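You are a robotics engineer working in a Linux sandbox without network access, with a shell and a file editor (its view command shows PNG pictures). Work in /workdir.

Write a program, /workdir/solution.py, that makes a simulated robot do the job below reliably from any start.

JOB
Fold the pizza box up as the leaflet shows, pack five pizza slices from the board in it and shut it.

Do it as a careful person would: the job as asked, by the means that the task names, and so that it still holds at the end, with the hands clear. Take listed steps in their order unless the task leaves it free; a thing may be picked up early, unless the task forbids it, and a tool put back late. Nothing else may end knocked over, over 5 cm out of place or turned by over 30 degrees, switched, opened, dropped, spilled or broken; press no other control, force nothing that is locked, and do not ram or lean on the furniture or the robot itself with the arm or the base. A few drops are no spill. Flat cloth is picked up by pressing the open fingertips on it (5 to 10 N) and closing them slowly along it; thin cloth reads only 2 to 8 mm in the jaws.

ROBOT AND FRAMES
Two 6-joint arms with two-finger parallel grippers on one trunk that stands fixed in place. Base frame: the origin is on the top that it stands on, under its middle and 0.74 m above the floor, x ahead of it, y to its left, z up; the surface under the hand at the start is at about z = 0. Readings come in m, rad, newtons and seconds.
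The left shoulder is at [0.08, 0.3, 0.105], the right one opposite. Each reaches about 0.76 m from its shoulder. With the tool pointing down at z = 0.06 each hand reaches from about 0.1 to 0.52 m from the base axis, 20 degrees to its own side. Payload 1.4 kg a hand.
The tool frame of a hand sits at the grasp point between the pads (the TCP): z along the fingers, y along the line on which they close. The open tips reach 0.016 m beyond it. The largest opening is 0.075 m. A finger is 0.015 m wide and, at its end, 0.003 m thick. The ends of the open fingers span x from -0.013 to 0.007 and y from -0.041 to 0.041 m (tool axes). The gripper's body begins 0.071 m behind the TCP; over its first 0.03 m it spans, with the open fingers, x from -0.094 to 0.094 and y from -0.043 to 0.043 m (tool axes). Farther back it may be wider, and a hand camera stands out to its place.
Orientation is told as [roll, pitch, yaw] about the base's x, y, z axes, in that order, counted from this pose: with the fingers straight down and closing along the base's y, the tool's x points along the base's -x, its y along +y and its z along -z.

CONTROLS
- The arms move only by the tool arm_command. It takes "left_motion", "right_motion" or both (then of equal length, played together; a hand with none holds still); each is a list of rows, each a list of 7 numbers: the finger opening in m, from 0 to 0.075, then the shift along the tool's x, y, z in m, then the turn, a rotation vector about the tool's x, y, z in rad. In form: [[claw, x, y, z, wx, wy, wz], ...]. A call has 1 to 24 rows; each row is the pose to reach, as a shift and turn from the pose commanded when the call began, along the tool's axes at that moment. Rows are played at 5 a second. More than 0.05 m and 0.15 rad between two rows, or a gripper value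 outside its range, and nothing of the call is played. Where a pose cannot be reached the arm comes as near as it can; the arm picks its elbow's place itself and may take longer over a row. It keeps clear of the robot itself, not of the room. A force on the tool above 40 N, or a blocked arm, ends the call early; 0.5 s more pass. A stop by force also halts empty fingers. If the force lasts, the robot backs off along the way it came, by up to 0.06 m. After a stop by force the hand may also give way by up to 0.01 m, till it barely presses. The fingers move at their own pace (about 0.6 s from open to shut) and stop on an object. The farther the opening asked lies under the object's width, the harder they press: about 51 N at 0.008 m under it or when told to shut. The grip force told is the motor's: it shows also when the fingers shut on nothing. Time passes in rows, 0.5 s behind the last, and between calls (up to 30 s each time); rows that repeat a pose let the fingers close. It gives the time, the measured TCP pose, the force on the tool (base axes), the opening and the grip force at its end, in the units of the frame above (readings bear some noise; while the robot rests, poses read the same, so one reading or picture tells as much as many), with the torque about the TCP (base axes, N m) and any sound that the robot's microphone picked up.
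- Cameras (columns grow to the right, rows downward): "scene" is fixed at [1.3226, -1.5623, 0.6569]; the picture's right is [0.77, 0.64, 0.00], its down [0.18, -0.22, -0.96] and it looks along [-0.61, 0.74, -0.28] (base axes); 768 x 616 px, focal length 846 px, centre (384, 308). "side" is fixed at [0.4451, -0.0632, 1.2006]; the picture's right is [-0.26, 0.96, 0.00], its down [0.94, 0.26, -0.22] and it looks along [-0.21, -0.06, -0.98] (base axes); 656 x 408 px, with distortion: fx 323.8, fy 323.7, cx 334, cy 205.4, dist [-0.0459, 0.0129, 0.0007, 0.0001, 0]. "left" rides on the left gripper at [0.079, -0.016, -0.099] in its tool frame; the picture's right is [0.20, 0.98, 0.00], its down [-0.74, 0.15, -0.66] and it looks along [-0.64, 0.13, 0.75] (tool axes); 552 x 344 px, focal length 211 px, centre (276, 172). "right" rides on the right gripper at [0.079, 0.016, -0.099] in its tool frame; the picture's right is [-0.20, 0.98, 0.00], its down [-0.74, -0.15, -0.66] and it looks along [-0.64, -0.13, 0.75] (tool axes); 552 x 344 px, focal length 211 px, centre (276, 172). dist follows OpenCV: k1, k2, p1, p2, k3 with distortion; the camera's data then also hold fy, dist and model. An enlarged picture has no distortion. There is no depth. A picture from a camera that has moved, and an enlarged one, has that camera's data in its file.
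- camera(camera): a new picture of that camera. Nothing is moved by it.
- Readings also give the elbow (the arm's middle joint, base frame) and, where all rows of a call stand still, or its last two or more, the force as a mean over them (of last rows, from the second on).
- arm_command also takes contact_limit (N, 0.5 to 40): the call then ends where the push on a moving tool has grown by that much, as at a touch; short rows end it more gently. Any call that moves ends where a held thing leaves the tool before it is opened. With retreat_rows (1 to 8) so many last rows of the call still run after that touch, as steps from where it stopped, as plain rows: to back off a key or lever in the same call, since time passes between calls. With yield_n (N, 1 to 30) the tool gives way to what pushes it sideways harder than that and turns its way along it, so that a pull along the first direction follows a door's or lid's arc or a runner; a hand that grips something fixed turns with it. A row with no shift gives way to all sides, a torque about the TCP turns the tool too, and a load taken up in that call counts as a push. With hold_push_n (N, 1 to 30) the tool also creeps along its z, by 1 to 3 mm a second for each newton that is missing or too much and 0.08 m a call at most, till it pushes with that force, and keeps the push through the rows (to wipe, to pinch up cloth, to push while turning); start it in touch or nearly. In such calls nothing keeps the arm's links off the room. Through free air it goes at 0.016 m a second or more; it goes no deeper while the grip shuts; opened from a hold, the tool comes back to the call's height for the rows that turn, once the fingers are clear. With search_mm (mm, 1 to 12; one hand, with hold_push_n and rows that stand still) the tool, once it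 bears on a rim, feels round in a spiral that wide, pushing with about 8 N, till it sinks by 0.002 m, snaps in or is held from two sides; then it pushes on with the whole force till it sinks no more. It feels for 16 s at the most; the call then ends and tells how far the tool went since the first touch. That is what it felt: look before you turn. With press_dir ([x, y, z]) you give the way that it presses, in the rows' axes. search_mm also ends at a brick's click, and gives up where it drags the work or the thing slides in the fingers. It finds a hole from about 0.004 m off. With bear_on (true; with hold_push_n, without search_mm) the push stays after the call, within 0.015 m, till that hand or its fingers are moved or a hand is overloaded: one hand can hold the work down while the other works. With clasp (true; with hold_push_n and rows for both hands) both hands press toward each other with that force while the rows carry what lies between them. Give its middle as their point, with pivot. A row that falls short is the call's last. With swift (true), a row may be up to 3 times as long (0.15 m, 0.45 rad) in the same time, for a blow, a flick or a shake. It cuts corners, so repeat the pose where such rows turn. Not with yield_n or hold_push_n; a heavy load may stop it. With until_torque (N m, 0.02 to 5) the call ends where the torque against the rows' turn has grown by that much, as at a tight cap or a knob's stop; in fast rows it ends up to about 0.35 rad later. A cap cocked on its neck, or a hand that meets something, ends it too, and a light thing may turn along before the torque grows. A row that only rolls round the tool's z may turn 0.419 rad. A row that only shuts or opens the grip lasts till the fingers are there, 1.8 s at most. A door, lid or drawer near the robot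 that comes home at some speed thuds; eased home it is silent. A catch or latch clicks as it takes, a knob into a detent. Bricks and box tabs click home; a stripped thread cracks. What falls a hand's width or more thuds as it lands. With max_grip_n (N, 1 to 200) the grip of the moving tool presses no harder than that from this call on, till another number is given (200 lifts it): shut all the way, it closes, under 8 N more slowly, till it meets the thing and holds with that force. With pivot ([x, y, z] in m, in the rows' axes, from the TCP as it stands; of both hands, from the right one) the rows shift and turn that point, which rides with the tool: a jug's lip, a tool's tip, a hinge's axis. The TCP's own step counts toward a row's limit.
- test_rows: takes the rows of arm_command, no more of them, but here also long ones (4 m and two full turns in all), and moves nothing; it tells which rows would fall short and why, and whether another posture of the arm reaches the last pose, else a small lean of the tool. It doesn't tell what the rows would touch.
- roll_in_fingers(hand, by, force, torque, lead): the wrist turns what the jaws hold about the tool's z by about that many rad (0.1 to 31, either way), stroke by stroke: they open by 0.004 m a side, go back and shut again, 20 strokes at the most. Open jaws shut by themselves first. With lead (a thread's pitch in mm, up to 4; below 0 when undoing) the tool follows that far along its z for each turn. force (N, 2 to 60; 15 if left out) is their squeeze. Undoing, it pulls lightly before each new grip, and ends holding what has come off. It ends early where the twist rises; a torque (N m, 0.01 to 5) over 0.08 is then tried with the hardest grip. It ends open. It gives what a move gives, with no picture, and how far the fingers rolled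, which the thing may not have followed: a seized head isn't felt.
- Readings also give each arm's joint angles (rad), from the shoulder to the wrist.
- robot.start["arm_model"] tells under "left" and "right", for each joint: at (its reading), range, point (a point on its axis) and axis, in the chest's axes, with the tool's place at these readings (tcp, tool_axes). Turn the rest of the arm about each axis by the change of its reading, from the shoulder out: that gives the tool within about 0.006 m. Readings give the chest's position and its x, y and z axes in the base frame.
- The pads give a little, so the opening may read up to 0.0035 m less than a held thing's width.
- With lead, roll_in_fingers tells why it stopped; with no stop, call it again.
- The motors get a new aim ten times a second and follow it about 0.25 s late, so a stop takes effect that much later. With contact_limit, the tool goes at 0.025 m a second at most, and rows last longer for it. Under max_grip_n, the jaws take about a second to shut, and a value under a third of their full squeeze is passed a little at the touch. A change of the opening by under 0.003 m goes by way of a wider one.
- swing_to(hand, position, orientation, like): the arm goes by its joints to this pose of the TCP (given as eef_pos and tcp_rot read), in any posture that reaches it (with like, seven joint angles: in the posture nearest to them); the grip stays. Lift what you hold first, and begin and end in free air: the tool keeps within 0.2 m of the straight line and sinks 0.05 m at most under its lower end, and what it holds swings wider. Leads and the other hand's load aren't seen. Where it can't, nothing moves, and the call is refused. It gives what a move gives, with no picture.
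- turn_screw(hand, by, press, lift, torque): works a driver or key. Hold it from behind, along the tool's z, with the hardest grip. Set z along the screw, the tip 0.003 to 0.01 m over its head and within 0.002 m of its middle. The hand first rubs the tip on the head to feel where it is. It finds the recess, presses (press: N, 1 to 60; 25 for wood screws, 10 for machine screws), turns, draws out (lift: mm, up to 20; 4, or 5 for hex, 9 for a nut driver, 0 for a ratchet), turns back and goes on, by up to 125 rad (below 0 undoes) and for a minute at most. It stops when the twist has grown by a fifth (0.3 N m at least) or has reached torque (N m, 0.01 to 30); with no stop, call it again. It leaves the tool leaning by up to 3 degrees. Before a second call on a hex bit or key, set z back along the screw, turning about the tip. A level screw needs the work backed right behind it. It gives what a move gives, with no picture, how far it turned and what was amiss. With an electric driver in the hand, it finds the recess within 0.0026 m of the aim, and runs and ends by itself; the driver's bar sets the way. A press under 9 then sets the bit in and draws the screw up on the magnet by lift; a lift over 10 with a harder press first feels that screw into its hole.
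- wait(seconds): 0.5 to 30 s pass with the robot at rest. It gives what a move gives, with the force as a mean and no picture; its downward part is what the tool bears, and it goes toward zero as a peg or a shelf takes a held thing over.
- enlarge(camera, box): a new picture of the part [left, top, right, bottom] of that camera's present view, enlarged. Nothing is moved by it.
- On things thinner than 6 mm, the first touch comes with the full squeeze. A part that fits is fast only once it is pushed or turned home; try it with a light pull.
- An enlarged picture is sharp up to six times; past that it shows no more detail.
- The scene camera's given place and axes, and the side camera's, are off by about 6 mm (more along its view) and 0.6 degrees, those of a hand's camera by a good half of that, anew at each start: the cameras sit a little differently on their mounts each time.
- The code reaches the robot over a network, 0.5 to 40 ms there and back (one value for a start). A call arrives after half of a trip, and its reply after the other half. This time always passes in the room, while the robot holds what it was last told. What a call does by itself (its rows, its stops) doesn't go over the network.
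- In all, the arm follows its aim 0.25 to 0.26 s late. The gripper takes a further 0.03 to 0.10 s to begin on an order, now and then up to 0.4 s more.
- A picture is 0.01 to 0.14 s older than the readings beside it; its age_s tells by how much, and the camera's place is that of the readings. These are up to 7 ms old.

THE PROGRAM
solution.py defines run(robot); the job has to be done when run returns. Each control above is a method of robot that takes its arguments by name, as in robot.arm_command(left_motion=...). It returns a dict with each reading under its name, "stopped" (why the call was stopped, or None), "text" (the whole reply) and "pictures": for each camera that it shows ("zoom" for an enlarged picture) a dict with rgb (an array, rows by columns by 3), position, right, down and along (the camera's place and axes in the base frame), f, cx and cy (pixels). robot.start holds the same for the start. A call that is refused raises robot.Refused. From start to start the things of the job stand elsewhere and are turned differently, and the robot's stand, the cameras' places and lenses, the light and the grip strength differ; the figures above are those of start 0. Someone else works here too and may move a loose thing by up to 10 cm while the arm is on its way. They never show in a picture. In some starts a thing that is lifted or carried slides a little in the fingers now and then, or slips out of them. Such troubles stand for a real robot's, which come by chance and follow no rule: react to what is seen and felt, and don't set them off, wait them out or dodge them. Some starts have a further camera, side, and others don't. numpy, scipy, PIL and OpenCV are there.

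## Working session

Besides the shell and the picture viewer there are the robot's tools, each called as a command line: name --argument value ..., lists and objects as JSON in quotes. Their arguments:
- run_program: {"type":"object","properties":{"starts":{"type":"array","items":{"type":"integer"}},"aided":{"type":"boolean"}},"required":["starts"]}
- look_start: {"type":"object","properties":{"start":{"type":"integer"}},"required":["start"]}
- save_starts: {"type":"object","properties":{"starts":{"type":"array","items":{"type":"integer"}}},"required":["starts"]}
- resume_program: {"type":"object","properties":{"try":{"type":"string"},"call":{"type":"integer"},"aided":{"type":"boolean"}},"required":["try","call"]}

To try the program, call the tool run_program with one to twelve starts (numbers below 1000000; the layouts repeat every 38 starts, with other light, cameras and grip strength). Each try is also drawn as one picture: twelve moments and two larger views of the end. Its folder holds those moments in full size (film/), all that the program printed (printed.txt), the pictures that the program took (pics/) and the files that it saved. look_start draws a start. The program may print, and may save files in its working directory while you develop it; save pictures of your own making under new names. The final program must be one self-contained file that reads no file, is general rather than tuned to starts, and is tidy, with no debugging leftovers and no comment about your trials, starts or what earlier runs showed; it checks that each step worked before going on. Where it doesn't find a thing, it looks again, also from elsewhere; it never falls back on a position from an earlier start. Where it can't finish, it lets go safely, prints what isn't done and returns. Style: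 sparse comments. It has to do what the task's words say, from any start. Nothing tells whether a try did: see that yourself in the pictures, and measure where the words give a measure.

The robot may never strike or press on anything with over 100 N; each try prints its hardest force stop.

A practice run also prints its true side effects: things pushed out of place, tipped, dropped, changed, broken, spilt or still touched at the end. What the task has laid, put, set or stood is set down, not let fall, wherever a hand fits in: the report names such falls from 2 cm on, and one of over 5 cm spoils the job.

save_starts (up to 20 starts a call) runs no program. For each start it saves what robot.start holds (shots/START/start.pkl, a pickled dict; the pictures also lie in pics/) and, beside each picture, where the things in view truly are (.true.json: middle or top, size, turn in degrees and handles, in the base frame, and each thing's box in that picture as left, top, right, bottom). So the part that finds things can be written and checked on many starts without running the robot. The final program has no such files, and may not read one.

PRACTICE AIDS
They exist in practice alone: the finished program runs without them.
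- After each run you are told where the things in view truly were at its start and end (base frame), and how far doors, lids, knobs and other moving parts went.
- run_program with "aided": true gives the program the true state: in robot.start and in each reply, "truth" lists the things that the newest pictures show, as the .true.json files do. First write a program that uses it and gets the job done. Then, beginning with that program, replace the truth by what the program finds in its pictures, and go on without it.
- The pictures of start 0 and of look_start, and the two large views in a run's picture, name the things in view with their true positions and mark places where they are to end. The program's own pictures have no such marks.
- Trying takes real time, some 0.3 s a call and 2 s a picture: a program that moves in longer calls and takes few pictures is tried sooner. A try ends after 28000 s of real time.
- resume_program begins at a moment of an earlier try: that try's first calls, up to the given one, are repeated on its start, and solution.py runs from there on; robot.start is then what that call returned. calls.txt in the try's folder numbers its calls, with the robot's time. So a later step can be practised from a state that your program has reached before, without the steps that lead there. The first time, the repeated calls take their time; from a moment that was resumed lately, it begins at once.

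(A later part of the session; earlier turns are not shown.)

```bash
cd /workdir && cat src/plan.py
```

```text
CELL = 0.015
PRESSES = [(turn(Y, -rad(lean)) @ turn(X, rad(side)) @ turn(Z, rad(roll)) @ DOWN, math.hypot(lean, side) / 60 + abs(roll) / 500)
           for lean, side in ((0, 0), (12, 0), (24, 0), (34, 0), (0, 25), (0, -25), (20, 25), (20, -25), (32, 18), (32, -18))
           for roll in (0, 35, -35, 68, -68, 95, -95)]
AROUND = np.stack(np.meshgrid(*[np.arange(-0.9, 0.9, CELL)] * 2, indexing='ij'), -1)


def lookup(raster, corner, cell, xy):
    i = np.clip(np.round((xy - corner) / cell).astype(int), 0, np.array(raster.shape) - 1)
    return raster[i[..., 0], i[..., 1]]


def stand_map(chain, paths):
    """For each place of an arm's foot in the box's frame: how far it is inside the region whence one of the paths is in reach."""
    feet = AROUND.reshape(-1, 2)
    good = np.zeros(len(feet), bool)
    for Ts in paths:
        left = np.nonzero(~good & (np.linalg.norm(feet - Ts[0, :2, 3], axis=1) < 0.7))[0]
        for T in Ts[np.unique(np.linspace(0, len(Ts) - 1, 12).astype(int))]:
            d = T[:2, 3] - feet[left]
            ahead = np.zeros((len(left), 4, 4))
            c, s = (d / (np.linalg.norm(d, axis=1, keepdims=True) + 1e-9)).T[..., None]
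            ahead[:, 0], ahead[:, 1], ahead[:, 2] = c * T[0] + s * T[1], c * T[1] - s * T[0], T[2]
            ahead[:, :2, 3] = chain.base + np.outer(np.linalg.norm(d, axis=1), (1, 0))
            left = left[chain.joints(ahead)[1] > 0.1]
        good[left] = True
    good = good.reshape(AROUND.shape[:2])
    return (ndimage.distance_transform_edt(good) - 0.5) * CELL


class NoPlace(Snag):
    """The box can't be taken to where the next job could be done."""


class Job:
    """One step of the work: the ways to do it, the panels that the hand is meant to touch, and the ways to hold the box
    meanwhile: by a side wall, with a stop in front of it, or pressed down at one of some spots."""

    def __init__(self, name, rank, angles, after, make, busy=(), holds=(), picks=None, optional=False):
        self.name, self.rank, self.angles, self.after = name, rank, dict(angles), after
        self.make, self.busy, self.holds, self.picks, self.optional = make, busy, holds, picks, optional
        self.folds = {n: rad(a) for n, a in angles.items()}

    def grips(self):
        if 'stop' in self.holds:
            return stops()
        return wall_grips(self.angles, (0, 12, -12, 24, -24, 35, -35), True)

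    def ways(self):
        card = Space(card_slabs(np.eye(4), self.folds, [*self.busy, *lying(self.folds)]))
        ways = []
        for way in self.make():
            free = card.clearance(hand_balls(way.Ts, way.spans)).min()
            way.cost += 100 * max(0, 0.008 - free)
            if free > -0.002 and way.cost < np.inf:
                ways.append(way)
        return ways


def wall_grips(angles, leans=(0,), sides_only=False, bends=(0,)):
    """Pinches from above on the walls that stand: pose at rest, pose upright, and cost."""
    out, places = [], (0, 0.012, -0.015, -0.03) if sides_only else PLACES['side']
    folds = {name: rad(a) for name, a in angles.items()}
    for name, places in (('side+', places), ('side-', places), ('front', () if sides_only else (0, -0.07, 0.07))):
        if angles[name] > (85 if name == 'front' else 40):
            along = PANELS[name]['axis']
            across = np.cross(Z, along)
            pinched = ['front', 'rim', 'inner', 'ear+', 'ear-'] if name == 'front' else [name]
            others = Space(card_slabs(np.eye(4), folds, pinched + lying(folds)))
            for s, flip, lean, bend in itertools.product(places, (1, -1), leans, (0,) if locked(folds) else bends):
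                upright, height = (88, 0.022) if sides_only else (90 + bend, 0.027)
                foot = PANELS[name]['point'] + s * np.abs(along) - 0.003 * across * (name == 'front')
                R = turn(along, rad(upright - 90)) @ turn(across, rad(lean)) @ axes(-Z, flip * across)
                Ts = np.array([tip_pose(foot + turn(along, rad(a)) @ across * height, R) for a in (angles[name], upright)])
                free = others.clearance(hand_balls(Ts, 0.045)).min()
                if free > 0.005:
                    out.append((*Ts, abs(lean) / 40 + abs(bend) / 25 + abs(s) + 50 * max(0, 0.012 - free)))
    return out


def stops():
    """Shut fingers that lean against the front wall: pose near it, pose at it, and cost."""
    out = []
    for s, flip, tilt, lean in itertools.product((0, 0.025, -0.025, 0.05, -0.05), (1, -1), (38, 50), (0, 15, -15, 30, -30)):
        T = tip_pose(vec(STOP[0], s, STOP[1]), turn(Y, rad(tilt)) @ turn(X, rad(lean)) @ axes(-Z, flip * X))
        out.append((shifted(T, 0.012 * X), T, abs(lean) / 60 + 6 * abs(s) + (tilt - 38) / 60))
    return out


@functools.cache
def slice_grips(far):
    """Grips in a slice's frame: cost, pitch and tool pose."""
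    middle = vec(0, 0, 0.012)
    tilts, yaws, pitches, shifts = ((0, 10, 17), (0, 15, 23, 30), (0, 15, 28, 38, 46), (0, 0.025)) if far else ((0, 12), (0, 12, 20), PITCHES, (0,))
    return [(abs(tilt) / 10 + abs(yaw) / 15 + 20 * abs(shift), pitch,
             pose(shift * Y) @ about(middle, Y, rad(tilt)) @ about(middle, Z, rad(yaw)) @ slice_grip(pitch, flip))
            for tilt, yaw, pitch, shift in itertools.product(*[{*a, *(-np.array(a))} for a in (tilts, yaws, pitches, shifts)]) for flip in (1, -1)]


def handy(picks):
    return any(abs(pitch) <= 15 and cost < 1.6 for (_, pitch), (cost, _, _) in picks.items())


class Hands(Rig):
    """Chooses hands and postures for the jobs, and keeps the arms clear of things and of each other."""

    def __init__(self, robot):
        super().__init__(robot)
        self.site = Site(np.eye(4), vec(1, 1), flat_pose(9, 9, 0), [])
        self.holding, self.picked, self.packed, self.shunned = None, None, 0, []
        self.maps = {}
        self.tries = collections.Counter()
        self.strains, self.balks, self.jams = (collections.Counter() for _ in range(3))
        self.dice = np.random.default_rng(0)

    def space(self, hand):
        w, arm = self.world, self.balls(other(hand)) + (0, 0, 0, 0.012)
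        return Space([TABLE_SLAB] + card_slabs(w.box(), w.folds()) + self.site.slabs(), np.vstack([POST_BALLS, arm]))

    def route(self, hand, step, load=None, effort=100):
        jaw = max(step.span, self.width(hand))
        return free_path(self.world.chain[hand], self.space(hand), self.posture(hand), self.posture(hand, step.T), jaw, load, effort)

    def travel(self, hand, step, load=None):
        chain = self.world.chain[hand]
        if hand == self.holding:
            self.let_go()
        if not self.synced[hand]:
            self.swing(hand, self.aim[hand].T)
        route = self.route(hand, step, load)
        if route is None and not self.holding:
            self.park(other(hand), arm_balls(chain, joint_path([self.posture(hand), self.posture(hand, step.T)]), OPEN))
            route = self.route(hand, step, load)
        if route is None:
            raise Snag('no free path')
        steps = [Step(T, step.jaw) for T in chain.forward(joint_path(route, 0.13))[1:]]
        self.move(hand, *steps, pace=0.045 if load is None else 0.03, rest=1, **({} if load is not None else {'max_grip_n': 200}))

    def sweep(self, hand, job, way, box):
        """The balls of the arm along this way and the room that it has, if it is in reach and clear of things."""
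        wary = min(2, self.balks[job.name])
        q, room = self.world.reach(hand, box @ way.Ts)
        if room.min() > 0.05 + 0.04 * wary and (self.site.support(apply(box, way.ground)) > 0.008).all():
            balls = arm_balls(self.world.chain[hand], q, way.spans)
            if (Space(self.site.slabs()).clearance(balls).min() > 0.003 and Space(balls=POST_BALLS).clearance(balls).min() > 0.018 + 0.012 * wary
                    and Space(self.site.slabs(), POST_BALLS).clearance(carried(box, way.sweep)).min(initial=1) > 0.002):
                return balls, room.min()

    def holds(self, hand, job, how, box):
        """The poses in which this hand could hold the box: approach, hold and cost."""
        if how in ('side', 'stop'):
            return [(box @ rest, box @ up, cost) for rest, up, cost in job.grips]
        out = []
        for spot in how:
            p = apply(box, (*spot, THICK))
            d = p[:2] - self.world.chain[hand].base
            if self.site.support(p) > 0.015 and np.linalg.norm(d) < 0.62:
                facing = turn(Z, math.atan2(d[1], d[0]))
                for R, cost in PRESSES:
                    T = tip_pose(p, facing @ R)
                    out.append((T, T, cost + 0.3 * (abs(spot[0]) > 0.046)))
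        return out

    def find_hold(self, hand, job, how, box, balls, sweep):
        """The best hold for this hand that keeps out of the way of the other one and the card: cost, approach, hold and kind."""
        avoid, card, on_wall = Space(balls=balls), Space(balls=carried(box, sweep)), how in ('side', 'stop')
        if self.holding == hand and not on_wall and self.aim[hand].wrench.any() and box is self.here:
            spot = apply(inv(box) @ self.aim[hand].T, (0, 0, TIP))[:2]
            if (np.linalg.norm(np.array(how) - spot, axis=1).min() < 0.02
                    and min(space.clearance(self.balls(hand)).min() for space in (avoid, card)) > 0.015):
                return -0.5, None, None, how
        holds = self.holds(hand, job, how, box)
        if not holds:
            return None
        near, Ts, cost = (np.array(a) for a in zip(*holds))
        shifts = [box[:3, :3] @ vec(x - STOP[0], 0, z - STOP[1]) for x, z in STEER[1::3]] if how == 'stop' else [0.045 * Z]
        q, room = self.world.reach(hand, Ts)
        ok = np.nonzero((room > 0.1) & np.all([self.world.reach(hand, pose(d) @ Ts)[1] > 0.05 for d in shifts], 0))[0]
        if not len(ok):
            return None
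        arm = arm_balls(self.world.chain[hand], q[ok], 0.0)
        free = Space(card_slabs(box, job.folds, lying(job.folds)) + self.site.slabs()).clearance(arm)[:, FINGERS * on_wall:].min(1)
        free = np.min([free, card.clearance(arm).min(1), Space(balls=POST_BALLS).clearance(arm).min(1) - 0.015], 0)
        aside = np.min([avoid.clearance(arm)] + [avoid.clearance(arm + (*d, 0)) + 0.004 for d in shifts], (0, 2))
        cost = cost[ok] + 40 * np.maximum(0, 0.02 - free) + 30 * np.maximum(0, 0.035 - aside) + 100 * (np.minimum(free, aside) < 0.005)
        i = np.argmin(cost)
        return (cost[i] + (how != job.holds[self.tries[job.name] // 2 % len(job.holds)]), near[ok[i]], Ts[ok[i]], how) if cost[i] < 50 else None

    def choose(self, jobs, box=None):
        """The best job, hand, way and hold with the box at this place, or None."""
        self.here = self.world.box()
        box = self.here if box is None else box
        if jobs and jobs[0].rank > 0 and self.steadiness(vec(*box[:2, 3], yaw_of(box))[None]) < -0.03:
            return None
        options = [(way.cost + 4 * max(0, 0.25 - found[1]) + 0.3 * (hand == self.holding) + self.tries[job.name] * self.dice.uniform(0, 0.8),
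                    job, hand, way, found[0])
                   for job in jobs for way in job.ways for hand in way.hands for found in [self.sweep(hand, job, way, box)] if found]
        best = None
        for cost, job, hand, way, balls in sorted(options, key=lambda o: o[0])[:20]:
            if best and cost - 0.5 > best[0]:
                break
            for hold in [self.find_hold(other(hand), job, how, box, balls, way.sweep) for how in job.holds] or [(0, None)]:
                if hold and (not best or cost + hold[0] < best[0]):
                    best = (cost + hold[0], job, hand, way, balls, hold[1:])
        return best and best[1:]

    def let_go(self):
        if self.holding:
            hand, self.holding = self.holding, None
            T, jaw = self.aim[hand].T, 0.035 * (self.width(hand) > 0.0008)
            self.move(hand, *[Step(T, jaw)] * 3, Step(shifted(T, 0.045 * Z), jaw))

    def make_room(self, hand, balls):
        """Takes this hand out of the way of the balls, if it is in it."""
        if Space(balls=balls).clearance(self.balls(hand)).min() < 0.035 and not self.park(hand, balls) and not self.holding:
            self.park(other(hand), self.balls(hand))
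            self.park(hand, balls)

    def park(self, hand, balls):
        avoid, chain = Space(balls=balls), self.world.chain[hand]
        outward = 1 if hand == 'left' else -1
        Ts = np.array([pose(np.r_[chain.base, 0.135] + r * turn(Z, a)[:, 0], turn(Z, a) @ DOWN)
                       for a in outward * np.radians([-40, -20, 0, 20, 40, 60]) for r in (0.2, 0.28, 0.35)])
        q = chain.joints(Ts)[0]
        parked = arm_balls(chain, q, 0.03)
        free = np.minimum(avoid.clearance(parked), self.space(hand).clearance(parked) + 0.02).min(1)
        for best in np.argsort(0.005 * np.abs(q - self.posture(hand)).sum(1) - np.minimum(free, 0.06))[:3]:
            if self.route(hand, Step(Ts[best], self.aim[hand].jaw), effort=30):
                self.travel(hand, Step(Ts[best], self.aim[hand].jaw))
                return True

    def take_hold(self, hand, near, T, how, first=True):
        jaw = 0.045 if how == 'side' else 0.0
        above = Step(shifted(near, 0.04 * Z), jaw)
        if first:
            self.make_room(other(hand), arm_balls(self.world.chain[hand], self.world.reach(hand, [above.T, T])[0], jaw))
        self.travel(hand, above)
        self.holding = hand
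        if how == 'side':
            self.move(hand, Step(near, jaw), Step(T, 0), rest=5, max_grip_n=40)
            if self.width(hand) < 0.0008:
                raise Snag('no wall in the fingers')
        elif how == 'stop':
            self.move(hand, Step(near, 0), Step(T, 0), pace=0.015, rest=1)
        else:
            self.feel(hand, Step(T, 0), (0, 0, TIP), THICK, 15)

    def picks(self, piece, far=False):
        """For each hand and pitch of the tool, the best way to pick this slice: cost, slice and tool pose.
        With far, also slanted grips that are only good for a short move."""
        box = self.world.box()
        slabs = [TABLE_SLAB] + [slab for slab in self.site.slabs() if slab[0] is not piece]
        if piece[2, 3] < 0.006:
            slabs += card_slabs(box, self.world.folds()) + [(box @ flat_pose(0, v, math.pi / 2), SLICE * (-1, -1, 0), SLICE)
                                                            for _, v in BERTHS[:self.packed]]
        others, out = Space(slabs, POST_BALLS), {}
        options = slice_grips(far)
        Ts = piece @ np.array([T for _, _, T in options])
        for hand in HANDS:
            q, room = self.world.reach(hand, Ts)
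            room = np.minimum(room, self.world.reach(hand, pose((0.035 if far else 0.05) * Z) @ Ts)[1] + 0.03)
            for i in np.nonzero(room > 0.06)[0]:
                cost, pitch = options[i][0] + 4 * max(0, 0.25 - room[i]), options[i][1]
                if cost < out.get((hand, pitch), [9])[0] and others.clearance(arm_balls(self.world.chain[hand], q[i], 0.064)).min() > 0.002:
                    out[hand, pitch] = (cost, piece, Ts[i])
        best = min([cost for cost, _, _ in out.values()], default=0)
        return {key: pick for key, pick in out.items() if pick[0] < best + 1.5 + 3 * far}

    def fetch(self, hand, piece, T, lift=0.05):
        """Picks the slice up. Gives its shape in the tool's frame, as balls."""
        self.make_room(other(hand), arm_balls(self.world.chain[hand], self.world.reach(hand, [shifted(T, lift * Z), T])[0], OPEN))
        self.travel(hand, Step(shifted(T, lift * Z), 0.066))
        centres = apply(inv(T) @ piece, [(x, y, 0.01) for x in (-0.011, 0.011) for y in np.linspace(-0.043, 0.043, 5)])
        T = self.check_slice(hand, piece) @ inv(piece) @ T
        self.move(hand, Step(shifted(T, 0.02 * Z), 0.066), Step(T, 0.066), pace=0.012, rest=1)
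        self.move(hand, Step(T, SNUG), rest=3, max_grip_n=6)
        if not self.gripping(hand) or self.width(hand) > (0.049 if lift > 0.04 else 0.061):
            raise Snag('no slice in the fingers')
        self.carrying, self.picked = hand, (T, np.insert(centres, 3, 0.012, 1))
        self.site.slices = [other_piece for other_piece in self.site.slices if other_piece is not piece]
        self.move(hand, Step(shifted(T, lift * Z), SNUG, span=0.042), pace=0.015)
        return self.picked[1]

    def set_down(self, hand, T):
        self.move(hand, Step(shifted(T, 0.003 * Z), SNUG), pace=0.012, rest=2)
        self.carrying = None
        self.move(hand, *[Step(shifted(T, 0.003 * Z), 0.066)] * 3, Step(shifted(T, 0.035 * Z), 0.066), pace=0.015)

    def put_back(self):
        hand, (T, load) = self.carrying, self.picked
        here = self.tool(hand)
        if gap(here, T)[0] > 0.06:
            self.move(hand, Step(shifted(here, max(0, 0.08 - here[2, 3]) * Z), SNUG, span=0.042), pace=0.015)
            self.travel(hand, Step(shifted(T, 0.035 * Z), SNUG, span=0.042), load)
        self.set_down(hand, T)

    def bring_nearer(self, piece):
        """Moves a slice that is hard to get at to a better place on the board. Gives its new pose."""
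        board, rest = self.site.board, [T for T in self.site.slices if T is not piece]
        spots = [pose(apply(board, (x, y, BOARD[2])), turn(Z, yaw_of(piece) + rad(a)))
                 for x in np.linspace(-0.075, 0.075, 5) for y in np.linspace(-0.105, 0.105, 7) for a in (0, 25, -25)]
        things = Space([(T, SLICE * (-1, -1, 0), SLICE) for T in rest] + card_slabs(self.world.box(), self.world.folds()))
        shape = np.array([(0, y, 0.01, 0.042) for y in (-0.035, 0, 0.035)])
        spots = [T for T in spots if things.clearance(carried(T, shape)).min() > 0 and gap(T, piece)[0] > 0.04
                 and outside(board, BOARD, apply(T, shape[:, :3])).max() < -0.012]
        for (hand, pitch), (_, _, T) in sorted(self.picks(piece, True).items(), key=lambda item: item[1][0] + abs(item[0][1]) / 40):
            foot = self.world.chain[hand].base
            for spot in sorted(spots, key=lambda S: abs(np.linalg.norm(S[:2, 3] - foot) - 0.38) + 0.5 * gap(S, piece)[0]):
                end = spot @ inv(piece) @ T
                path = [shifted(blend(T, end, k), 0.035 * Z) for k in np.linspace(0, 1, 6)] + [end]
                q, room = self.world.reach(hand, path)
                if (room.min() > 0.03 and room[-1] > 0.1 and things.clearance(arm_balls(self.world.chain[hand], q, 0.066)).min() > 0.002
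                        and handy(self.picks(spot))):
                    self.fetch(hand, piece, T, 0.035)
                    self.move(hand, *[Step(T, SNUG, span=0.042) for T in path[1:-1]], pace=0.015)
                    self.set_down(hand, end)
                    return spot
        raise NoPlace('no better place for the slice')

    def perform(self, job, hand, way, balls, hold):
        start, late = way.steps[0].placed(self.world.box()), hold[0] is not None and self.jams[job.name] % 2
        if not job.holds or hold[0] is not None:
            self.let_go()
            if job.holds and not late:
                self.take_hold(other(hand), *hold)
            else:
                self.make_room(other(hand), np.vstack([balls.reshape(-1, 4), carried(self.world.box(), way.sweep)]))
        load = self.fetch(hand, *job.picks[hand, way.pitch][1:]) if job.picks else None
        self.jams[job.name] += 1
        self.travel(hand, start, load)
        if late:
            self.take_hold(other(hand), *hold, False)
        self.jams[job.name] -= 1
        box = self.check_box(hand)
        try:
            for move in way.moves[1:]:
                if move.steps and move.steps[0].jaw > 0.04:
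                    self.carrying = None
                self.play(hand, move, box, 0.88 ** min(2, self.strains[job.name]))
        except Snag as snag:
            self.strains[job.name] += isinstance(snag, Overload)
            self.balks[job.name] += 'reach' in str(snag)
            raise

    def play(self, hand, move, box, vigour):
        if isinstance(move, Until):
            for moves in move.runs:
                with contextlib.suppress(Overload):
                    for part in moves:
                        self.play(hand, part, box, vigour)
                    if move.test(self, hand):
                        return
                box[:2] = self.world.box()[:2]
            raise Snag('the card does not yield')
        if move.aside:
            T = inv(box) @ self.aim[other(hand)].T
            tip = apply(T, (0, 0, TIP))
            self.move(other(hand), *[Step(box @ shifted(T, vec(x, tip[1], z) - tip), 0) for x, z in move.aside], **move.options)
        elif move.feel:
            step = move.steps[0].placed(box)
            box[2, 3] += self.feel(hand, step, move.feel, THICK if apply(step.T, move.feel)[2] > 0.0025 else 0.0)
        else:
            self.move(hand, *[s.placed(box, vigour) for s in move.steps], **move.options)
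            if move.pinches and self.width(hand) < 0.0008:
                raise Snag('no card in the fingers')
        self.world.bend(move.leaves, 0.1)

    def margins(self, key, paths, places):
        """For each hand, how far the box could be off from each place (x, y, heading) with one of the paths in reach."""
        if key not in self.maps:
            self.maps[key] = stand_map(self.world.chain['left'], paths())
        return np.array([lookup(self.maps[key], AROUND[0, 0], CELL, seen_from(places, self.world.chain[h].base)) for h in HANDS])

    def hold_margins(self, job, how, places):
        if how in ('side', 'stop'):
            return self.margins(how, lambda: [T[None] for _, T, cost in job.grips if cost < 0.7], places)
        d = np.array([np.linalg.norm(seen_from(places, self.world.chain[h].base)[:, None] - how, axis=2) for h in HANDS])
        return np.minimum(0.55 - d, d - 0.17).max(2)

    def job_margin(self, job, places):
        work = np.full((2, len(places)), -1.0)
        for pitch, hands in {way.pitch: way.hands for way in job.ways}.items():
            rows = [HANDS.index(hand) for hand in hands]
            margins = self.margins((job.name, pitch), lambda: [way.Ts for way in job.ways if way.pitch == pitch], places)
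            work[rows] = np.maximum(work, margins)[rows]
        if job.holds:
            work = np.minimum(work, np.max([self.hold_margins(job, how, places) for how in job.holds], 0)[::-1])
        ground = job.ways[0].ground[:, :2] if job.ways else []
        return np.min([work.max(0)] + [self.site.support(spread(places, p)) for p in ground], 0)

    def steadiness(self, places):
        """Above zero where the box's floor, and its centre of mass with the lid laid back, are well on the table."""
        return np.minimum(self.site.support(places[:, :2]) - 0.08, self.site.support(spread(places, (-0.08, 0))) - 0.06)

    def footing(self, places, folds, least=-1.0):
        """The room to spare that the box has at each place: to the table's edge, the board, the stand and the arms' feet."""
        points = np.vstack([apply(T, np.insert(MARK_XY[MARK_PANEL == i][::4], 2, 0, 1)) for i, T in enumerate(panel_frames(folds).values())])
        free = np.column_stack([self.steadiness(places), np.ones((len(places), 3))])
        for p in points[np.argsort(-np.linalg.norm(points[:, :2], axis=1))]:
            rows = np.nonzero((free >= least).all(1))[0]
            free[rows, 1:] = np.minimum(free[rows, 1:], self.site.room(spread(places[rows], p[:2]), p[2]))
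        return free

    def can_drag(self, grip, places):
        return self.margins(grip[1].round(2).tobytes(), lambda: [np.array([grip[1], shifted(grip[1], 0.045 * Z)])], places) > 0

    def drag_grips(self, angles, here):
        """The walls' middles, and a slanted grip if none of them is in reach here."""
        grips = [grip for grip in wall_grips(angles) if grip[2] < 0.03]
        if not any(self.can_drag(grip, here).any() for grip in grips):
            slanted = sorted(wall_grips(angles, (0, 18, -18, 32, -32), bends=(0, 18, -15)), key=lambda grip: grip[2])
            near = (grip for grip in slanted if max(self.world.reach(hand, [self.world.box() @ grip[1]])[1][0] for hand in HANDS) > 0.1)
            grips += itertools.islice((grip for grip in near if self.can_drag(grip, here).any()), 2)
        if not grips:
            raise NoPlace('no wall to drag the box by')
        return grips

    def relocate(self, jobs, ready, shun=False):
        """Drags the box by one of its walls to where the most of the coming jobs can be done."""
        w = self.world
        x, y, heading = w.x[:3]
        grid = np.stack(np.meshgrid(x + 0.02 * np.arange(-int((x - 0.08) / 0.02), (0.6 - x) / 0.02),
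                                    y + 0.02 * np.arange(-int((y + 0.6) / 0.02), (0.6 - y) / 0.02),
                                    heading + np.radians(np.arange(0, 360, 10)), indexing='ij'), -1)
        places = grid.reshape(-1, 3)
        origin = np.argmin(np.abs(places - w.x[:3]).sum(1))
        least = np.minimum(0, self.footing(places[[origin]], w.folds())[0] - 0.003)
        free = self.footing(places, w.folds(), least)
        nodes = np.nonzero((free >= least).all(1))[0]
        places, free, origin = places[nodes], free[nodes], np.searchsorted(nodes, origin)
        grips = self.drag_grips(ready[0].angles, places[[origin]])
        usable = np.vstack([self.can_drag(grip, places) for grip in grips])
        effort, before = csgraph.dijkstra(drag_graph(grid.shape[:3], nodes, free, usable), directed=False, indices=origin, return_predecessors=True)
        margin = np.array([self.job_margin(job, places) for job in jobs])
        score, chain = np.zeros(len(places)), np.ones(len(places), bool)
        for rank in sorted({job.rank for job in jobs}):
            group = margin[[job.rank == rank for job in jobs]]
            score += chain * ((group > 0.012) * (1 + 10 * np.minimum(group, 0.045))).sum(0)
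            chain &= (group > 0.012).all(0)
        first = margin[[job in ready for job in jobs]].max(0)
        score += 30 * np.minimum(first, 0.03) + 25 * np.minimum(free, 0.025).sum(1) - effort[:len(places)] / 25
        self.shunned += [(ready[0].rank, w.x[:3].copy())] * shun
        for rank, place in self.shunned:
            score -= 6 * (rank == ready[0].rank) * np.exp(-(apart(places, place) / 0.07) ** 2)
        score[first <= 0] = -np.inf
        score[origin] = -np.inf
        for _ in range(70):
            goal = np.argmax(score)
            if score[goal] == -np.inf:
                break
            if self.choose(ready, flat_pose(*places[goal])):
                route = [goal]
                while route[-1] != origin:
                    route.append(before[route[-1]])
                layer, index = np.divmod(route[::-1], len(places))
                end = 1 + np.argmax(layer[1:] != layer[1])
                grip, hand = divmod(layer[1] - 1, 2)
                return self.drag(HANDS[hand], grips[grip], places[index[1:end]], free[index[1:end]])
            score -= 1.5 * np.exp(-(apart(places, places[goal]) / 0.1) ** 2) + np.where(apart(places, places[goal]) < 0.025, np.inf, 0)
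        raise NoPlace('no place for the box')

    def drag(self, hand, grip, places, free):
        near, up, _ = grip
        places = np.column_stack([places[:, :2], np.unwrap(places[:, 2])])

        def line(a, b):
            return np.linspace(a, b, 2 + int(np.linalg.norm((b - a) * (1, 1, 0.2)) / 0.02))

        route, i = [], 0
        while i < len(places) - 1:
            for j in range(len(places) - 1, i, -1):
                part = line(places[i], places[j])
                reach = self.world.reach(hand, [flat_pose(*p) @ up for p in part])[1]
                if reach.min() > 0.08 and (self.footing(part, self.world.folds()) >= np.minimum(0.01, free[i:j + 1].min(0)) - 0.003).all():
                    break
            route, i = route + [flat_pose(*p) for p in part[1:]], j
        self.let_go()
        Ts = [box @ up for box in route]
        self.make_room(other(hand), arm_balls(self.world.chain[hand], self.world.reach(hand, Ts)[0], 0.0))
        box = self.world.box()
        self.take_hold(hand, box @ near, box @ up, 'side')
        self.move(hand, *[Step(T, 0) for T in Ts], pace=0.02, twist=0.1, rest=1)
        self.world.put_box(route[-1])
        self.let_go()
        return hand


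def apart(places, place):
    return np.hypot(np.linalg.norm(places[:, :2] - place[:2], axis=1), 0.15 * wrap(places[:, 2] - place[2]))


def seen_from(places, point):
    d = (complex(*point) - (places[:, 0] + 1j * places[:, 1])) * np.exp(-1j * places[:, 2])
    return np.column_stack([d.real, d.imag])


def spread(places, point):
    d = complex(*point) * np.exp(1j * places[:, 2])
    return places[:, :2] + np.column_stack([d.real, d.imag])


def drag_graph(shape, nodes, free, usable):
    """Layer 0 holds the places with the box let go; each further layer the places with one grip on it."""
    n = len(nodes)
    number = np.full(shape, -1)
    number.ravel()[nodes] = np.arange(n)
    number = np.pad(np.pad(number, ((1, 1), (1, 1), (0, 0)), constant_values=-1), ((0, 0), (0, 0), (1, 1)), 'wrap')
    at = np.array(np.unravel_index(nodes, shape)) + 1
    toll = 1 + (60 * np.maximum(0, 0.012 - free) + 300 * np.maximum(0, -free)).sum(1)
    edges = []
    for layer, ok in enumerate(usable, 1):
        a = np.nonzero(ok)[0]
        edges.append((a, layer * n + a, np.full(len(a), 6.0)))
        for step in list(itertools.product((-1, 0, 1), repeat=3))[:13]:
            b = number[tuple(at[:, a] + np.array(step)[:, None])]
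            both = (b >= 0) & ok[b]
            edges.append((layer * n + a[both], layer * n + b[both], 0.25 * np.linalg.norm(step) * (toll[a[both]] + toll[b[both]])))
    a, b, cost = (np.concatenate(e) for e in zip(*edges))
    return sparse.csr_matrix((cost, (a, b)), shape=(n * (len(usable) + 1),) * 2)
```

```bash
cd /workdir && cat src/jobs.py src/packer.py
```

```text
OPT = {}


BASE_SPOTS = [(u, v) for u in (-0.045, 0, 0.04) for v in (-0.07, 0, 0.07)]
LOCK_SPOTS = [(u, v) for u in (-0.048, -0.03, -0.005) for v in (-0.08, -0.04, 0, 0.04, 0.08)]
FLAT_SPOTS = BASE_SPOTS + [(u, v) for u in (-0.18, -0.105, 0.105, 0.155) for v in (-0.06, 0, 0.06)]


def crease_ways(make, name, *options):
    return lambda: [make(name, s, flip, *args) for s in PLACES[kind(name)] for flip in (1, -1) for args in options]


def pry_ways(name, now):
    return crease_ways(lever, name, *[(now, dip) for dip in ((3.3, 2.4, 4.2) if now < 4 else (3.3,))])


def press_ways(name, now, top):
    return crease_ways(press_over, name, *[(now, top, roll) for roll in (32, 40, 48)])


def ear_ways(name, side, now, tops):
    def make():
        ways = [tuck(name, flip, pitch, side, now, tops[0] + {'ear': -6, 'heel': 8}[kind(name)]) for flip in (1, -1) for pitch in (0, 20, -20) if now >= 40]
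        for flip, lean, top in itertools.product((1, -1), (0, 15, -15), tops):
            ways.append(turn_ear(name, flip, lean, side, now, top))
            ways[-1].cost += (tops[0] - top) / 40
        return ways
    return make


def front_ways(make, front, curl, *leans):
    return lambda: [make(s, flip, front, curl, *lean) for s in PLACES['inner'] for flip in (1, -1) for lean in itertools.product(*leans)]


def slice_ways(berth, picks):
    return lambda: [lay_slice(berth, pitch, flip, hands) for pitch in PITCHES for flip in (1, -1)
                    for hands in [[hand for hand in HANDS if (hand, pitch) in picks]] if hands]


def lid_ways(now):
    return lambda: [raise_lid(wing, flip, now, top, pitches) for wing in ('wing+', 'wing-') for flip, top, pitches in (
        (1, 95, (0, 55)), (1, 85, (0, 45)), (1, 85, (20, 45)), (1, 65, (0, 25)), (1, 65, (-15, 25)), (1, 65, (20, 25)),
        (-1, 65, (0, 50)), (-1, 65, (20, 50)))]


def shut_ways(rest, flap):
    return lambda: [shut_lid(s, flip, rest, flap, tilts, lean) for s in (0.02, -0.02, 0.05, -0.05, 0.075, -0.075) for flip in (1, -1)
                    for tilts in ((28, 25, 20), (25, 10, 10), (22, 0, 0)) for lean in (0, 12, 25, -15)]


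def coming_jobs(angles, latched, packed, picks):
    """What is left to do, in the leaflet's order, with the angles that each job is expected to meet."""
    a, jobs = dict(angles), []

    def add(name, rank, make, busy, *holds, **after):
        jobs.append(Job(name, rank, a, after, make, busy, holds, optional=name[0] in ('flatten', 'tuck', 'trim') or name == ('raise', 'lid')))
        a.update(after)

    def raise_panel(name, rank, busy, enough, square=0, top=170):
        if a[name] < 33:
            add(('pry', name), rank, pry_ways(name, a[name]), busy, **{name: 45})
        if a[name] < enough:
            add(('press', name), rank, press_ways(name, a[name], top), busy, **{name: 76})
        if a[name] < square:
            add(('flatten', name), rank, crease_ways(flatten, name, (a[name], OPT.get('top', 171))), busy, **{name: 91})

    if not latched:
        wall = ['front', 'rim', 'inner', 'ear+', 'ear-']
        for s in '+-':
            if max(a['ear' + s], a['heel' + s]) < 25:
                raise_panel('side' + s, 0, [n + s for n in ('side', 'ear', 'heel')], 60, OPT.get('square', 80))
        for name in ('ear+', 'ear-', 'heel+', 'heel-'):
            busy = [n + name[-1] for n in ('side', kind(name))]
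            enough, top = OPT.get(kind(name), {'ear': (79, 156), 'heel': (84, 161)}[kind(name)])
            if a[name] < 40:
                add(('crack', name), 1, ear_ways(name, a['side' + name[-1]], a[name], (top, 120, 90)), busy, FLAT_SPOTS, **{name: 55})
            if a[name] < enough:
                add(('tuck', name), 1, ear_ways(name, a['side' + name[-1]], a[name], (top + 4 * (a[name] > 0.95 * enough),)), busy, FLAT_SPOTS, **{name: 87})
        if a['front'] < 26:
            if a['front'] < 5 and a['rim'] + a['inner'] < OPT.get('curl', 17):
                add(('pry', 'inner'), 2, pry_ways('inner', a['rim'] + a['inner']), wall[:3], rim=22)
            add(('raise', 'front'), 3, front_ways(raise_front, a['front'], a['rim'] + a['inner'], (30, 20)), wall, [p for p in BASE_SPOTS if p[0] >= 0], front=38, rim=25)
        add(('lock', 'front'), 3, front_ways(lock_front, a['front'], a['rim'] + a['inner'], (20, 8), (0, 14, -14, 26, -26)), wall, *OPT.get('lockhold', ('side', LOCK_SPOTS)),
            **dict.fromkeys(wall + ['side+', 'side-'], 90))
    if a['lid'] < 30:
        slack = 6 * (a['back'] > 8)
        for name in ('wing+', 'wing-'):
            raise_panel(name, 4, [name], 58, 87 - slack)
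        # The flap is left short of square, so that it wedges the lid shut; it comes last, as the work on the wings bends it back.
        raise_panel('flap', 4.5, ['flap'], 58, top=146)
        if a['flap'] < 73 - slack:
            add(('trim', 'flap'), 4.5, press_ways('flap', a['flap'], 150), ['flap'], flap=78)
    top = ['back', 'lid', 'flap', 'wing+', 'wing-']
    if a['back'] + a['lid'] < 12:
        add(('raise', 'lid'), 5, lid_ways(a['back'] + a['lid']), top, [p for p in BASE_SPOTS if p[0] <= 0], back=25)
    for berth, pick in enumerate(picks, packed):
        jobs.append(Job((f'pack{berth}', 'slice'), 6, a, {}, slice_ways(berth, pick), picks=pick))
    add(('shut', 'lid'), 7, shut_ways((a['back'], a['lid']), np.clip(a['flap'], 55, 85)), top + ['front', 'rim', 'inner'], 'stop', back=90, lid=90)
    return jobs


def ready_jobs(jobs):
    first = {}
    for job in jobs:
        if job.rank == jobs[0].rank:
            first.setdefault(job.name[1], job)
    return list(first.values())


EYE, GAZE = vec(0.079, 0, -0.099), vec(-0.31, 0, 0.95)
SIGHTS = [(roll, turn(Y, -rad(lean)) @ turn(X, rad(side)) @ turn(Z, rad(roll)) @ DOWN)
          for roll in range(-100, 101, 25) for lean in (-15, 0, 12, 24, 36) for side in (-20, 0, 20)]


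SURVEYS = [((0.4, 0.5, 50), (0.42, 0.24, 0), (0.3, 0.05, -75)), ((0.15, 0.6, 75), (0.58, 0.35, 0), (0.5, 0.0, -50), (0.15, 0.12, -100))]
PORTIONS = len(BERTHS)
ATTEMPTS = {'pry': 18, 'press': 8, 'flatten': 3, 'trim': 2, 'crack': 8, 'tuck': 4, 'raise': 8, 'lock': 8, 'shut': 8, 'drag': 40}


class Stuck(Exception):
    """The work can't go on."""


class Watcher(Hands):
    """Keeps track of the box and the pizza with the cameras."""

    def peer(self, hand, target, distance, roll=0, tilt=20):
        """Takes the hand's camera to where it sees the target past the fingers, and gives its picture, or None."""
        w, chain = self.world, self.world.chain[hand]
        facing = turn(Z, math.atan2(*(target[:2] - chain.base)[::-1]))
        options = [(abs(r - roll) / 60 + abs(deg(math.acos(-(R @ GAZE)[2])) - tilt) / 40 + 3 * (k - 1),
                    pose(target - facing @ R @ (k * distance * GAZE + EYE), facing @ R)) for r, R in SIGHTS for k in (1, 1.25, 1.5)]
        cost, Ts = (np.array(a) for a in zip(*options))
        q, room = w.reach(hand, Ts)
        things = Space([TABLE_SLAB] + card_slabs(w.box(), w.folds()) + self.site.slabs(), POST_BALLS)
        clear = ((i, balls) for i in [i for i in np.argsort(cost) if room[i] > 0.15][:40] for balls in [arm_balls(chain, q[i], OPEN)]
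                 for free in [things.clearance(balls)] if free.min() > 0.003 and free[:len(HAND_BALLS)].min() > 0.03)
        for i, balls in itertools.islice(clear, 4):
            try:
                self.make_room(other(hand), balls)
                if self.route(hand, Step(Ts[i], OPEN), effort=15):
                    self.travel(hand, Step(Ts[i], OPEN))
                    return self.view(hand)
            except Snag:
                return self.recover()

    def nearest(self, point):
        return sorted(HANDS, key=lambda hand: abs(np.linalg.norm(self.world.chain[hand].base - point[:2]) - 0.3))

    def glances(self, target, distance, hands):
        """Pictures of a spot from one place after another."""
        for hand, roll, farther in ((0, 0, 1), (0, 60, 1.2), (1, 0, 1.2), (0, -60, 1), (1, -50, 1.4)):
            view = self.peer(hands[hand], target, distance * farther, roll * (1 if hands[hand] == 'left' else -1), 15)
            if view:
                yield view

    def fixed_views(self, around, half):
        return [self.view(camera, around, half) for camera in self.fixed]

    def survey(self, spots):
        views = self.fixed_views((0.3, 0.22, 0), 0.45) + self.fixed_views((0.3, -0.22, 0), 0.45)
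        for hand, s in zip(HANDS, (1, -1)):
            views += [self.peer(hand, vec(x, s * y, 0), 0.38, s * roll, 30) for x, y, roll in spots]
        return [view for view in views if view]

    def get_bearings(self):
        """Finds the blank, learns the errors of arms and cameras on it, and finds the pizza and the table."""
        w, views = self.world, [View(camera, picture, self.now) for camera, picture in self.robot.start['pictures'].items()]
        for spots in SURVEYS:
            views += self.survey(spots)
            if find_blank(w, views):
                break
        else:
            raise Stuck('the box was not found')
        self.find_pizza(views)
        spots = apply(w.box(), [(u, v, 0) for u in (-0.13, 0.08) for v in (-0.09, 0.09)])
        for hand in self.nearest(w.x)[::-1]:
            order = np.argsort(np.abs(np.linalg.norm(spots[:, :2] - w.chain[hand].base, axis=1) - 0.3))
            for spot, roll, tilt in zip(spots[order[[0, 1, 0, 2]]], (0, 75, -75, 0), (20, 25, 25, 42)):
                view = self.peer(hand, spot, 0.21, roll, tilt)
                settle(w, [view] if view else [])
        self.find_pizza()
        self.site.table, self.site.half = find_table(w, views, self.site.board)
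        self.look(None, [w.folds()], [])

    def pizza_views(self):
        middle = self.site.board[:3, 3]
        if np.linalg.norm(middle) < 2:
            for k, view in enumerate(self.glances(middle, 0.32, self.nearest(middle))):
                yield [view] + self.fixed_views(middle, 0.4) * (k == 1)
        for spots in SURVEYS:
            yield self.survey(spots)

    def find_pizza(self, views=()):
        """Looks the board over, and then farther afield, till all slices that aren't packed are found."""
        site, seen, sightings = self.site, [], []
        for batch in itertools.chain([views] * bool(views), self.pizza_views()):
            seen += batch
            sightings += [(worth * (0.6 if view.camera == 'scene' else 1), T, view) for view in batch
                          for worth, T in find_slices(self.world, view, vec(0.3, 0), 0.8, BOARD[2])]
            places = [T[:3, 3] for _, T in distinct([s[:2] for s in sightings])]
            if places or np.linalg.norm(site.board[:3, 3]) < 2:
                near = site.board[:3, 3] if np.linalg.norm(site.board[:3, 3]) < 2 else np.median(places, 0)
                site.board = find_board(self.world, seen, near)
            found = [s for worth, T, view in sightings for s in ([(worth, T)] if outside(site.board, BOARD, T[:3, 3]) < 0 else
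                                                                 find_slices(self.world, view, T[:3, 3], 0.07, 0.002))]
            site.slices = [T for _, T in distinct(found) if self.berth_of(T) not in range(self.packed)]
            if len(site.slices) + self.packed >= PORTIONS:
                break
        if not site.slices:
            raise Stuck('no more pizza was found')
        site.slices = site.slices[:PORTIONS - self.packed]

    def berth_of(self, T):
        """The number of the place in the box that this slice lies in, if any."""
        T = inv(self.world.box()) @ T
        off = np.abs(np.array(BERTHS)[:, 1] - T[1, 3])
        if off.min() < 0.023 and abs(T[0, 3]) < 0.03 and abs(T[0, 1]) > 0.85:
            return off.argmin()

    def slices_in_box(self, view):
        box = self.world.box()
        return [s for s in find_slices(self.world, view, box[:3, 3], 0.17, THICK) if outside(box, vec(0.079, 0.126), s[1][:3, 3]) < 0]

    def check_packed(self, hand):
        """Counts the slice just laid, unless it is seen to lie astray."""
        found, target = [], apply(self.world.box(), (0, BERTHS[self.packed][1] * 0.7, 0.02))
        for view in itertools.chain([self.view(hand)], itertools.islice(self.glances(target, 0.22, (hand, other(hand))), 2)):
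            found = distinct(found + self.slices_in_box(view))
            berths = [self.berth_of(T) for _, T in found]
            if self.packed in berths:
                break
        else:
            if any(berth not in range(self.packed) and self.picks(T) for berth, (_, T) in zip(berths, found)):
                raise Snag('the slice lies astray')
        self.packed += 1

    def check_slice(self, hand, piece):
        found = [T for _, T in find_slices(self.world, self.view(hand), piece[:3, 3], 0.1, piece[2, 3])
                 if gap(T, piece)[0] < 0.026 and abs(T[:3, 1] @ piece[:3, 1]) > 0.95]
        if not found:
            raise Snag('the slice is not where it was')
        return found[0] @ flat_pose(0, 0, math.pi * (found[0][:3, 1] @ piece[:3, 1] < 0))

    def check_box(self, hand):
        w, views = self.world, [self.view(hand)]
        before = w.box()
        if best_of(w, views, [(0, 0.003, NAMES)])[1] < 25:
            views += self.fixed_views(before[:3, 3] + 0.03 * Z, 0.3)
            if not best_of(w, views, [(0, 0.003, NAMES)])[0]:
                raise Snag('the box is not where it was')
        if gap(before, w.box())[0] > 0.015:
            raise Snag('the box has moved')
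        return w.box()

    def sees_shut(self, otherwise):
        """Whether the pictures show the lid shut rather than at these angles."""
        w, fits = self.world, []
        views = [self.view(hand) for hand in HANDS] + self.fixed_views(w.box()[:3, 3] + 0.06 * Z, 0.28)
        before = w.state(views)
        for angles in (otherwise, SHUT):
            w.restore(before)
            w.bend(angles, 0.06)
            merit = best_of(w, views, [(0, 0.005, NAMES), (0, 0.015, NAMES)])[1]
            down = abs(deg(w.fold('back')) - 88) < 7 and deg(w.fold('back') + w.fold('lid')) > 174
            fits.append((merit * (down == (angles is SHUT)), w.state()))
        shut = bool(fits[1][0] > 1.3 * fits[0][0] + 100)
        w.restore(fits[shut][1])
        OPT['merits'] = [round(f[0]) for f in fits]
        return shut

    def look(self, hand, likely, doubtful):
        """Brings the estimate of the box up to date, with more pictures till the doubtful folds are sure."""
        w = self.world
        for name, angle in w.folds().items():
            if not (name in LOCKED and locked(w.folds())):
                w.assume(w.index(name), angle, 0.06 if name in ('back', 'lid') and locked(w.folds()) else 0.03 * (abs(angle) > 0.02))

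        def middle(names):
            frames = w.frames()
            return np.mean([apply(frames[NAMES.index(name)], (*PANELS[name]['outline'].mean(0), 0)) for name in names], 0)

        views = [self.view(hand)] * bool(hand) + self.fixed_views(middle(['base', 'back', *doubtful[:1]]), 0.3) if hand else []
        target = middle(['base', *doubtful[:1] * 2])
        hands = (hand, other(hand)) if hand else self.nearest(target)
        before, more = w.state(), self.glances(target, 0.22, hands)
        for attempt in range(5):
            sure = study(w, views[-5:], likely, doubtful, attempt > 0) if views else None
            if sure is not None and (attempt >= 3 or all(s > 0.85 for names, s in sure.items() if set(names) & set(doubtful))):
                return
            views += itertools.islice(more, 1)
            if sure is None and attempt == 1:
                views += self.fixed_views(target, 0.45)
            w.restore(before)
        raise Stuck('the box was lost from sight')

    def recover(self, busy=None, top=0.0):
        """Puts back a slice that is still held, opens both hands and backs them off the work, the busy one to this height."""
        if self.carrying and self.gripping(self.carrying):
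            with contextlib.suppress(Snag):
                self.put_back()
        for hand in sorted(HANDS, key=lambda h: h == self.holding):
            T, jaw = self.tool(hand), min(OPEN, self.width(hand) + 0.02)
            back = -0.035 * T[:3, 2] + 0.025 * Z
            rise = (top - apply(T, (0, 0, TIP))[2]) * (hand == busy)
            if rise > 0 or hand == self.holding or self.space(hand).clearance(self.balls(hand))[:FINGERS].min() < 0.012:
                self.rebase(hand, jaw)
                with contextlib.suppress(Snag):
                    self.move(hand, *[Step(shifted(T, d), jaw) for d in (0 * Z, 0 * Z, back, back + max(0, rise - back[2]) * Z)], max_grip_n=200)
        self.holding = self.carrying = None


class Packer(Watcher):
    """Decides what is to do next, does it, and looks at what came of it."""

    def __init__(self, robot):
        super().__init__(robot)
        self.attempts, self.setbacks = collections.Counter(), collections.Counter()
        self.pick_lists, self.cramped = {}, set()
        self.latched = self.stocked = self.closed = False

    def angles(self):
        return {name: deg(angle) for name, angle in self.world.folds().items()}

    def spent(self, job):
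        return self.attempts[job.name] >= ATTEMPTS.get(job.name[0], 8)

    def picks_of(self, piece):
        key = (len(self.site.slices), piece.tobytes())
        if key not in self.pick_lists or any(pick[1] is not piece for pick in self.pick_lists[key].values()):
            self.pick_lists[key] = self.picks(piece)
        return self.pick_lists[key]

    def jobs(self):
        self.site.slices.sort(key=lambda T: (T[2, 3] > 0.006 or not self.picks_of(T), not handy(self.picks_of(T)), -len(self.picks_of(T))))
        picks = [self.picks_of(T) for T in self.site.slices]
        picks[1:] = [pick if handy(pick) else {(self.nearest(T[:3, 3])[0], 0): None} for pick, T in zip(picks[1:], self.site.slices[1:])]
        jobs = coming_jobs(self.angles(), self.latched, self.packed, picks)
        for job in jobs:
            if job.name not in self.cramped and self.attempts[job.name] < 2:
                job.holds = job.holds[:1]
        return [job for job in jobs if not (job.optional and self.spent(job))]

    def work(self):
        while not self.closed:
            jobs = self.jobs()
            if jobs[0].rank >= 6 and self.packed < PORTIONS and not (self.stocked and self.site.slices):
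                self.let_go()
                self.find_pizza()
                self.stocked = True
                continue
            if jobs[0].rank == 6 and not handy(jobs[0].picks) and self.attempts['shift', self.packed] < 3:
                self.shift_slice()
                continue
            ready = [job for job in ready_jobs(jobs) if not self.spent(job)]
            if not ready or self.attempts['drag', 'box'] >= ATTEMPTS['drag']:
                raise Stuck('the step "%s %s" did not succeed' % jobs[0].name)
            choice = self.choose([job for job in ready if self.setbacks[job.name] < 3])
            if choice:
                self.attempt(*choice)
            else:
                self.move_box(jobs, ready)

    def attempt(self, job, hand, way, *how):
        (verb, panel), before, snagged = job.name, self.world.folds(), False
        self.attempts[job.name] += 1
        self.clicks = 0
        try:
            self.perform(job, hand, way, *how)
            if job.picks:
                self.check_packed(hand)
        except Snag:
            snagged, self.stocked = True, False
            self.recover(hand, way.sweep[:, 2].max(initial=0.05) + 0.015)
        if verb == 'shut' and self.sees_shut({'back': 43, 'lid': 48, 'flap': deg(before['flap'])}):
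            self.closed = True
            return
        doubtful = {'slice': [], 'lid': ['lid'] + ['flap'] * (verb == 'shut')}.get(panel, [panel])
        doubtful += ['side' + panel[-1]] * (kind(panel) in ('ear', 'heel')) + ['side+', 'ear+', 'side-', 'ear-'] * (verb == 'lock')
        if verb == 'lock' and self.clicks >= 2:
            self.latched, doubtful = True, []
            self.world.latch()
        if snagged or not job.picks:
            hoped = {**before, **{name: rad(a) for name, a in job.after.items() if verb != 'shut'}}
            self.look(hand, [before, self.world.folds(), hoped], doubtful)
        chain = next((names for names in CHAINS if panel in names), ())
        gain = sum(self.world.fold(name) - before[name] for name in chain)
        if (snagged if job.picks else gain < rad(3) or verb in ('lock', 'shut')):
            self.tries[job.name] += 1
            self.setbacks[job.name] += 1

    def shift_slice(self):
        self.attempts['shift', self.packed] += 1
        try:
            self.bring_nearer(self.site.slices[0])
            self.stocked = False
        except NoPlace:
            self.attempts['shift', self.packed] += 3
        except Snag:
            self.stocked = False
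            self.recover()

    def move_box(self, jobs, ready):
        before, shun = self.world.folds(), any(self.setbacks[job.name] >= 3 for job in ready)
        self.attempts['drag', 'box'] += 1
        self.setbacks.clear()
        try:
            self.look(self.relocate(jobs, ready, shun), [before], [])
        except NoPlace:
            for job in ready * (not shun):
                self.cramped.add(job.name)
                self.attempts[job.name] += 8 if job.optional else 2
        except Snag:
            self.recover()
            self.look(None, [before], ['side+', 'side-'] * (not self.latched))


def run(robot):
    packer = Packer(robot)
    try:
        packer.get_bearings()
        packer.work()
        print('The box is folded, packed and shut.')
    except (Stuck, Snag) as reason:
        print(f'Not done: {reason}; {packer.packed} of {PORTIONS} slices are packed.')
    with contextlib.suppress(Snag):
        packer.let_go()
    packer.recover()
```

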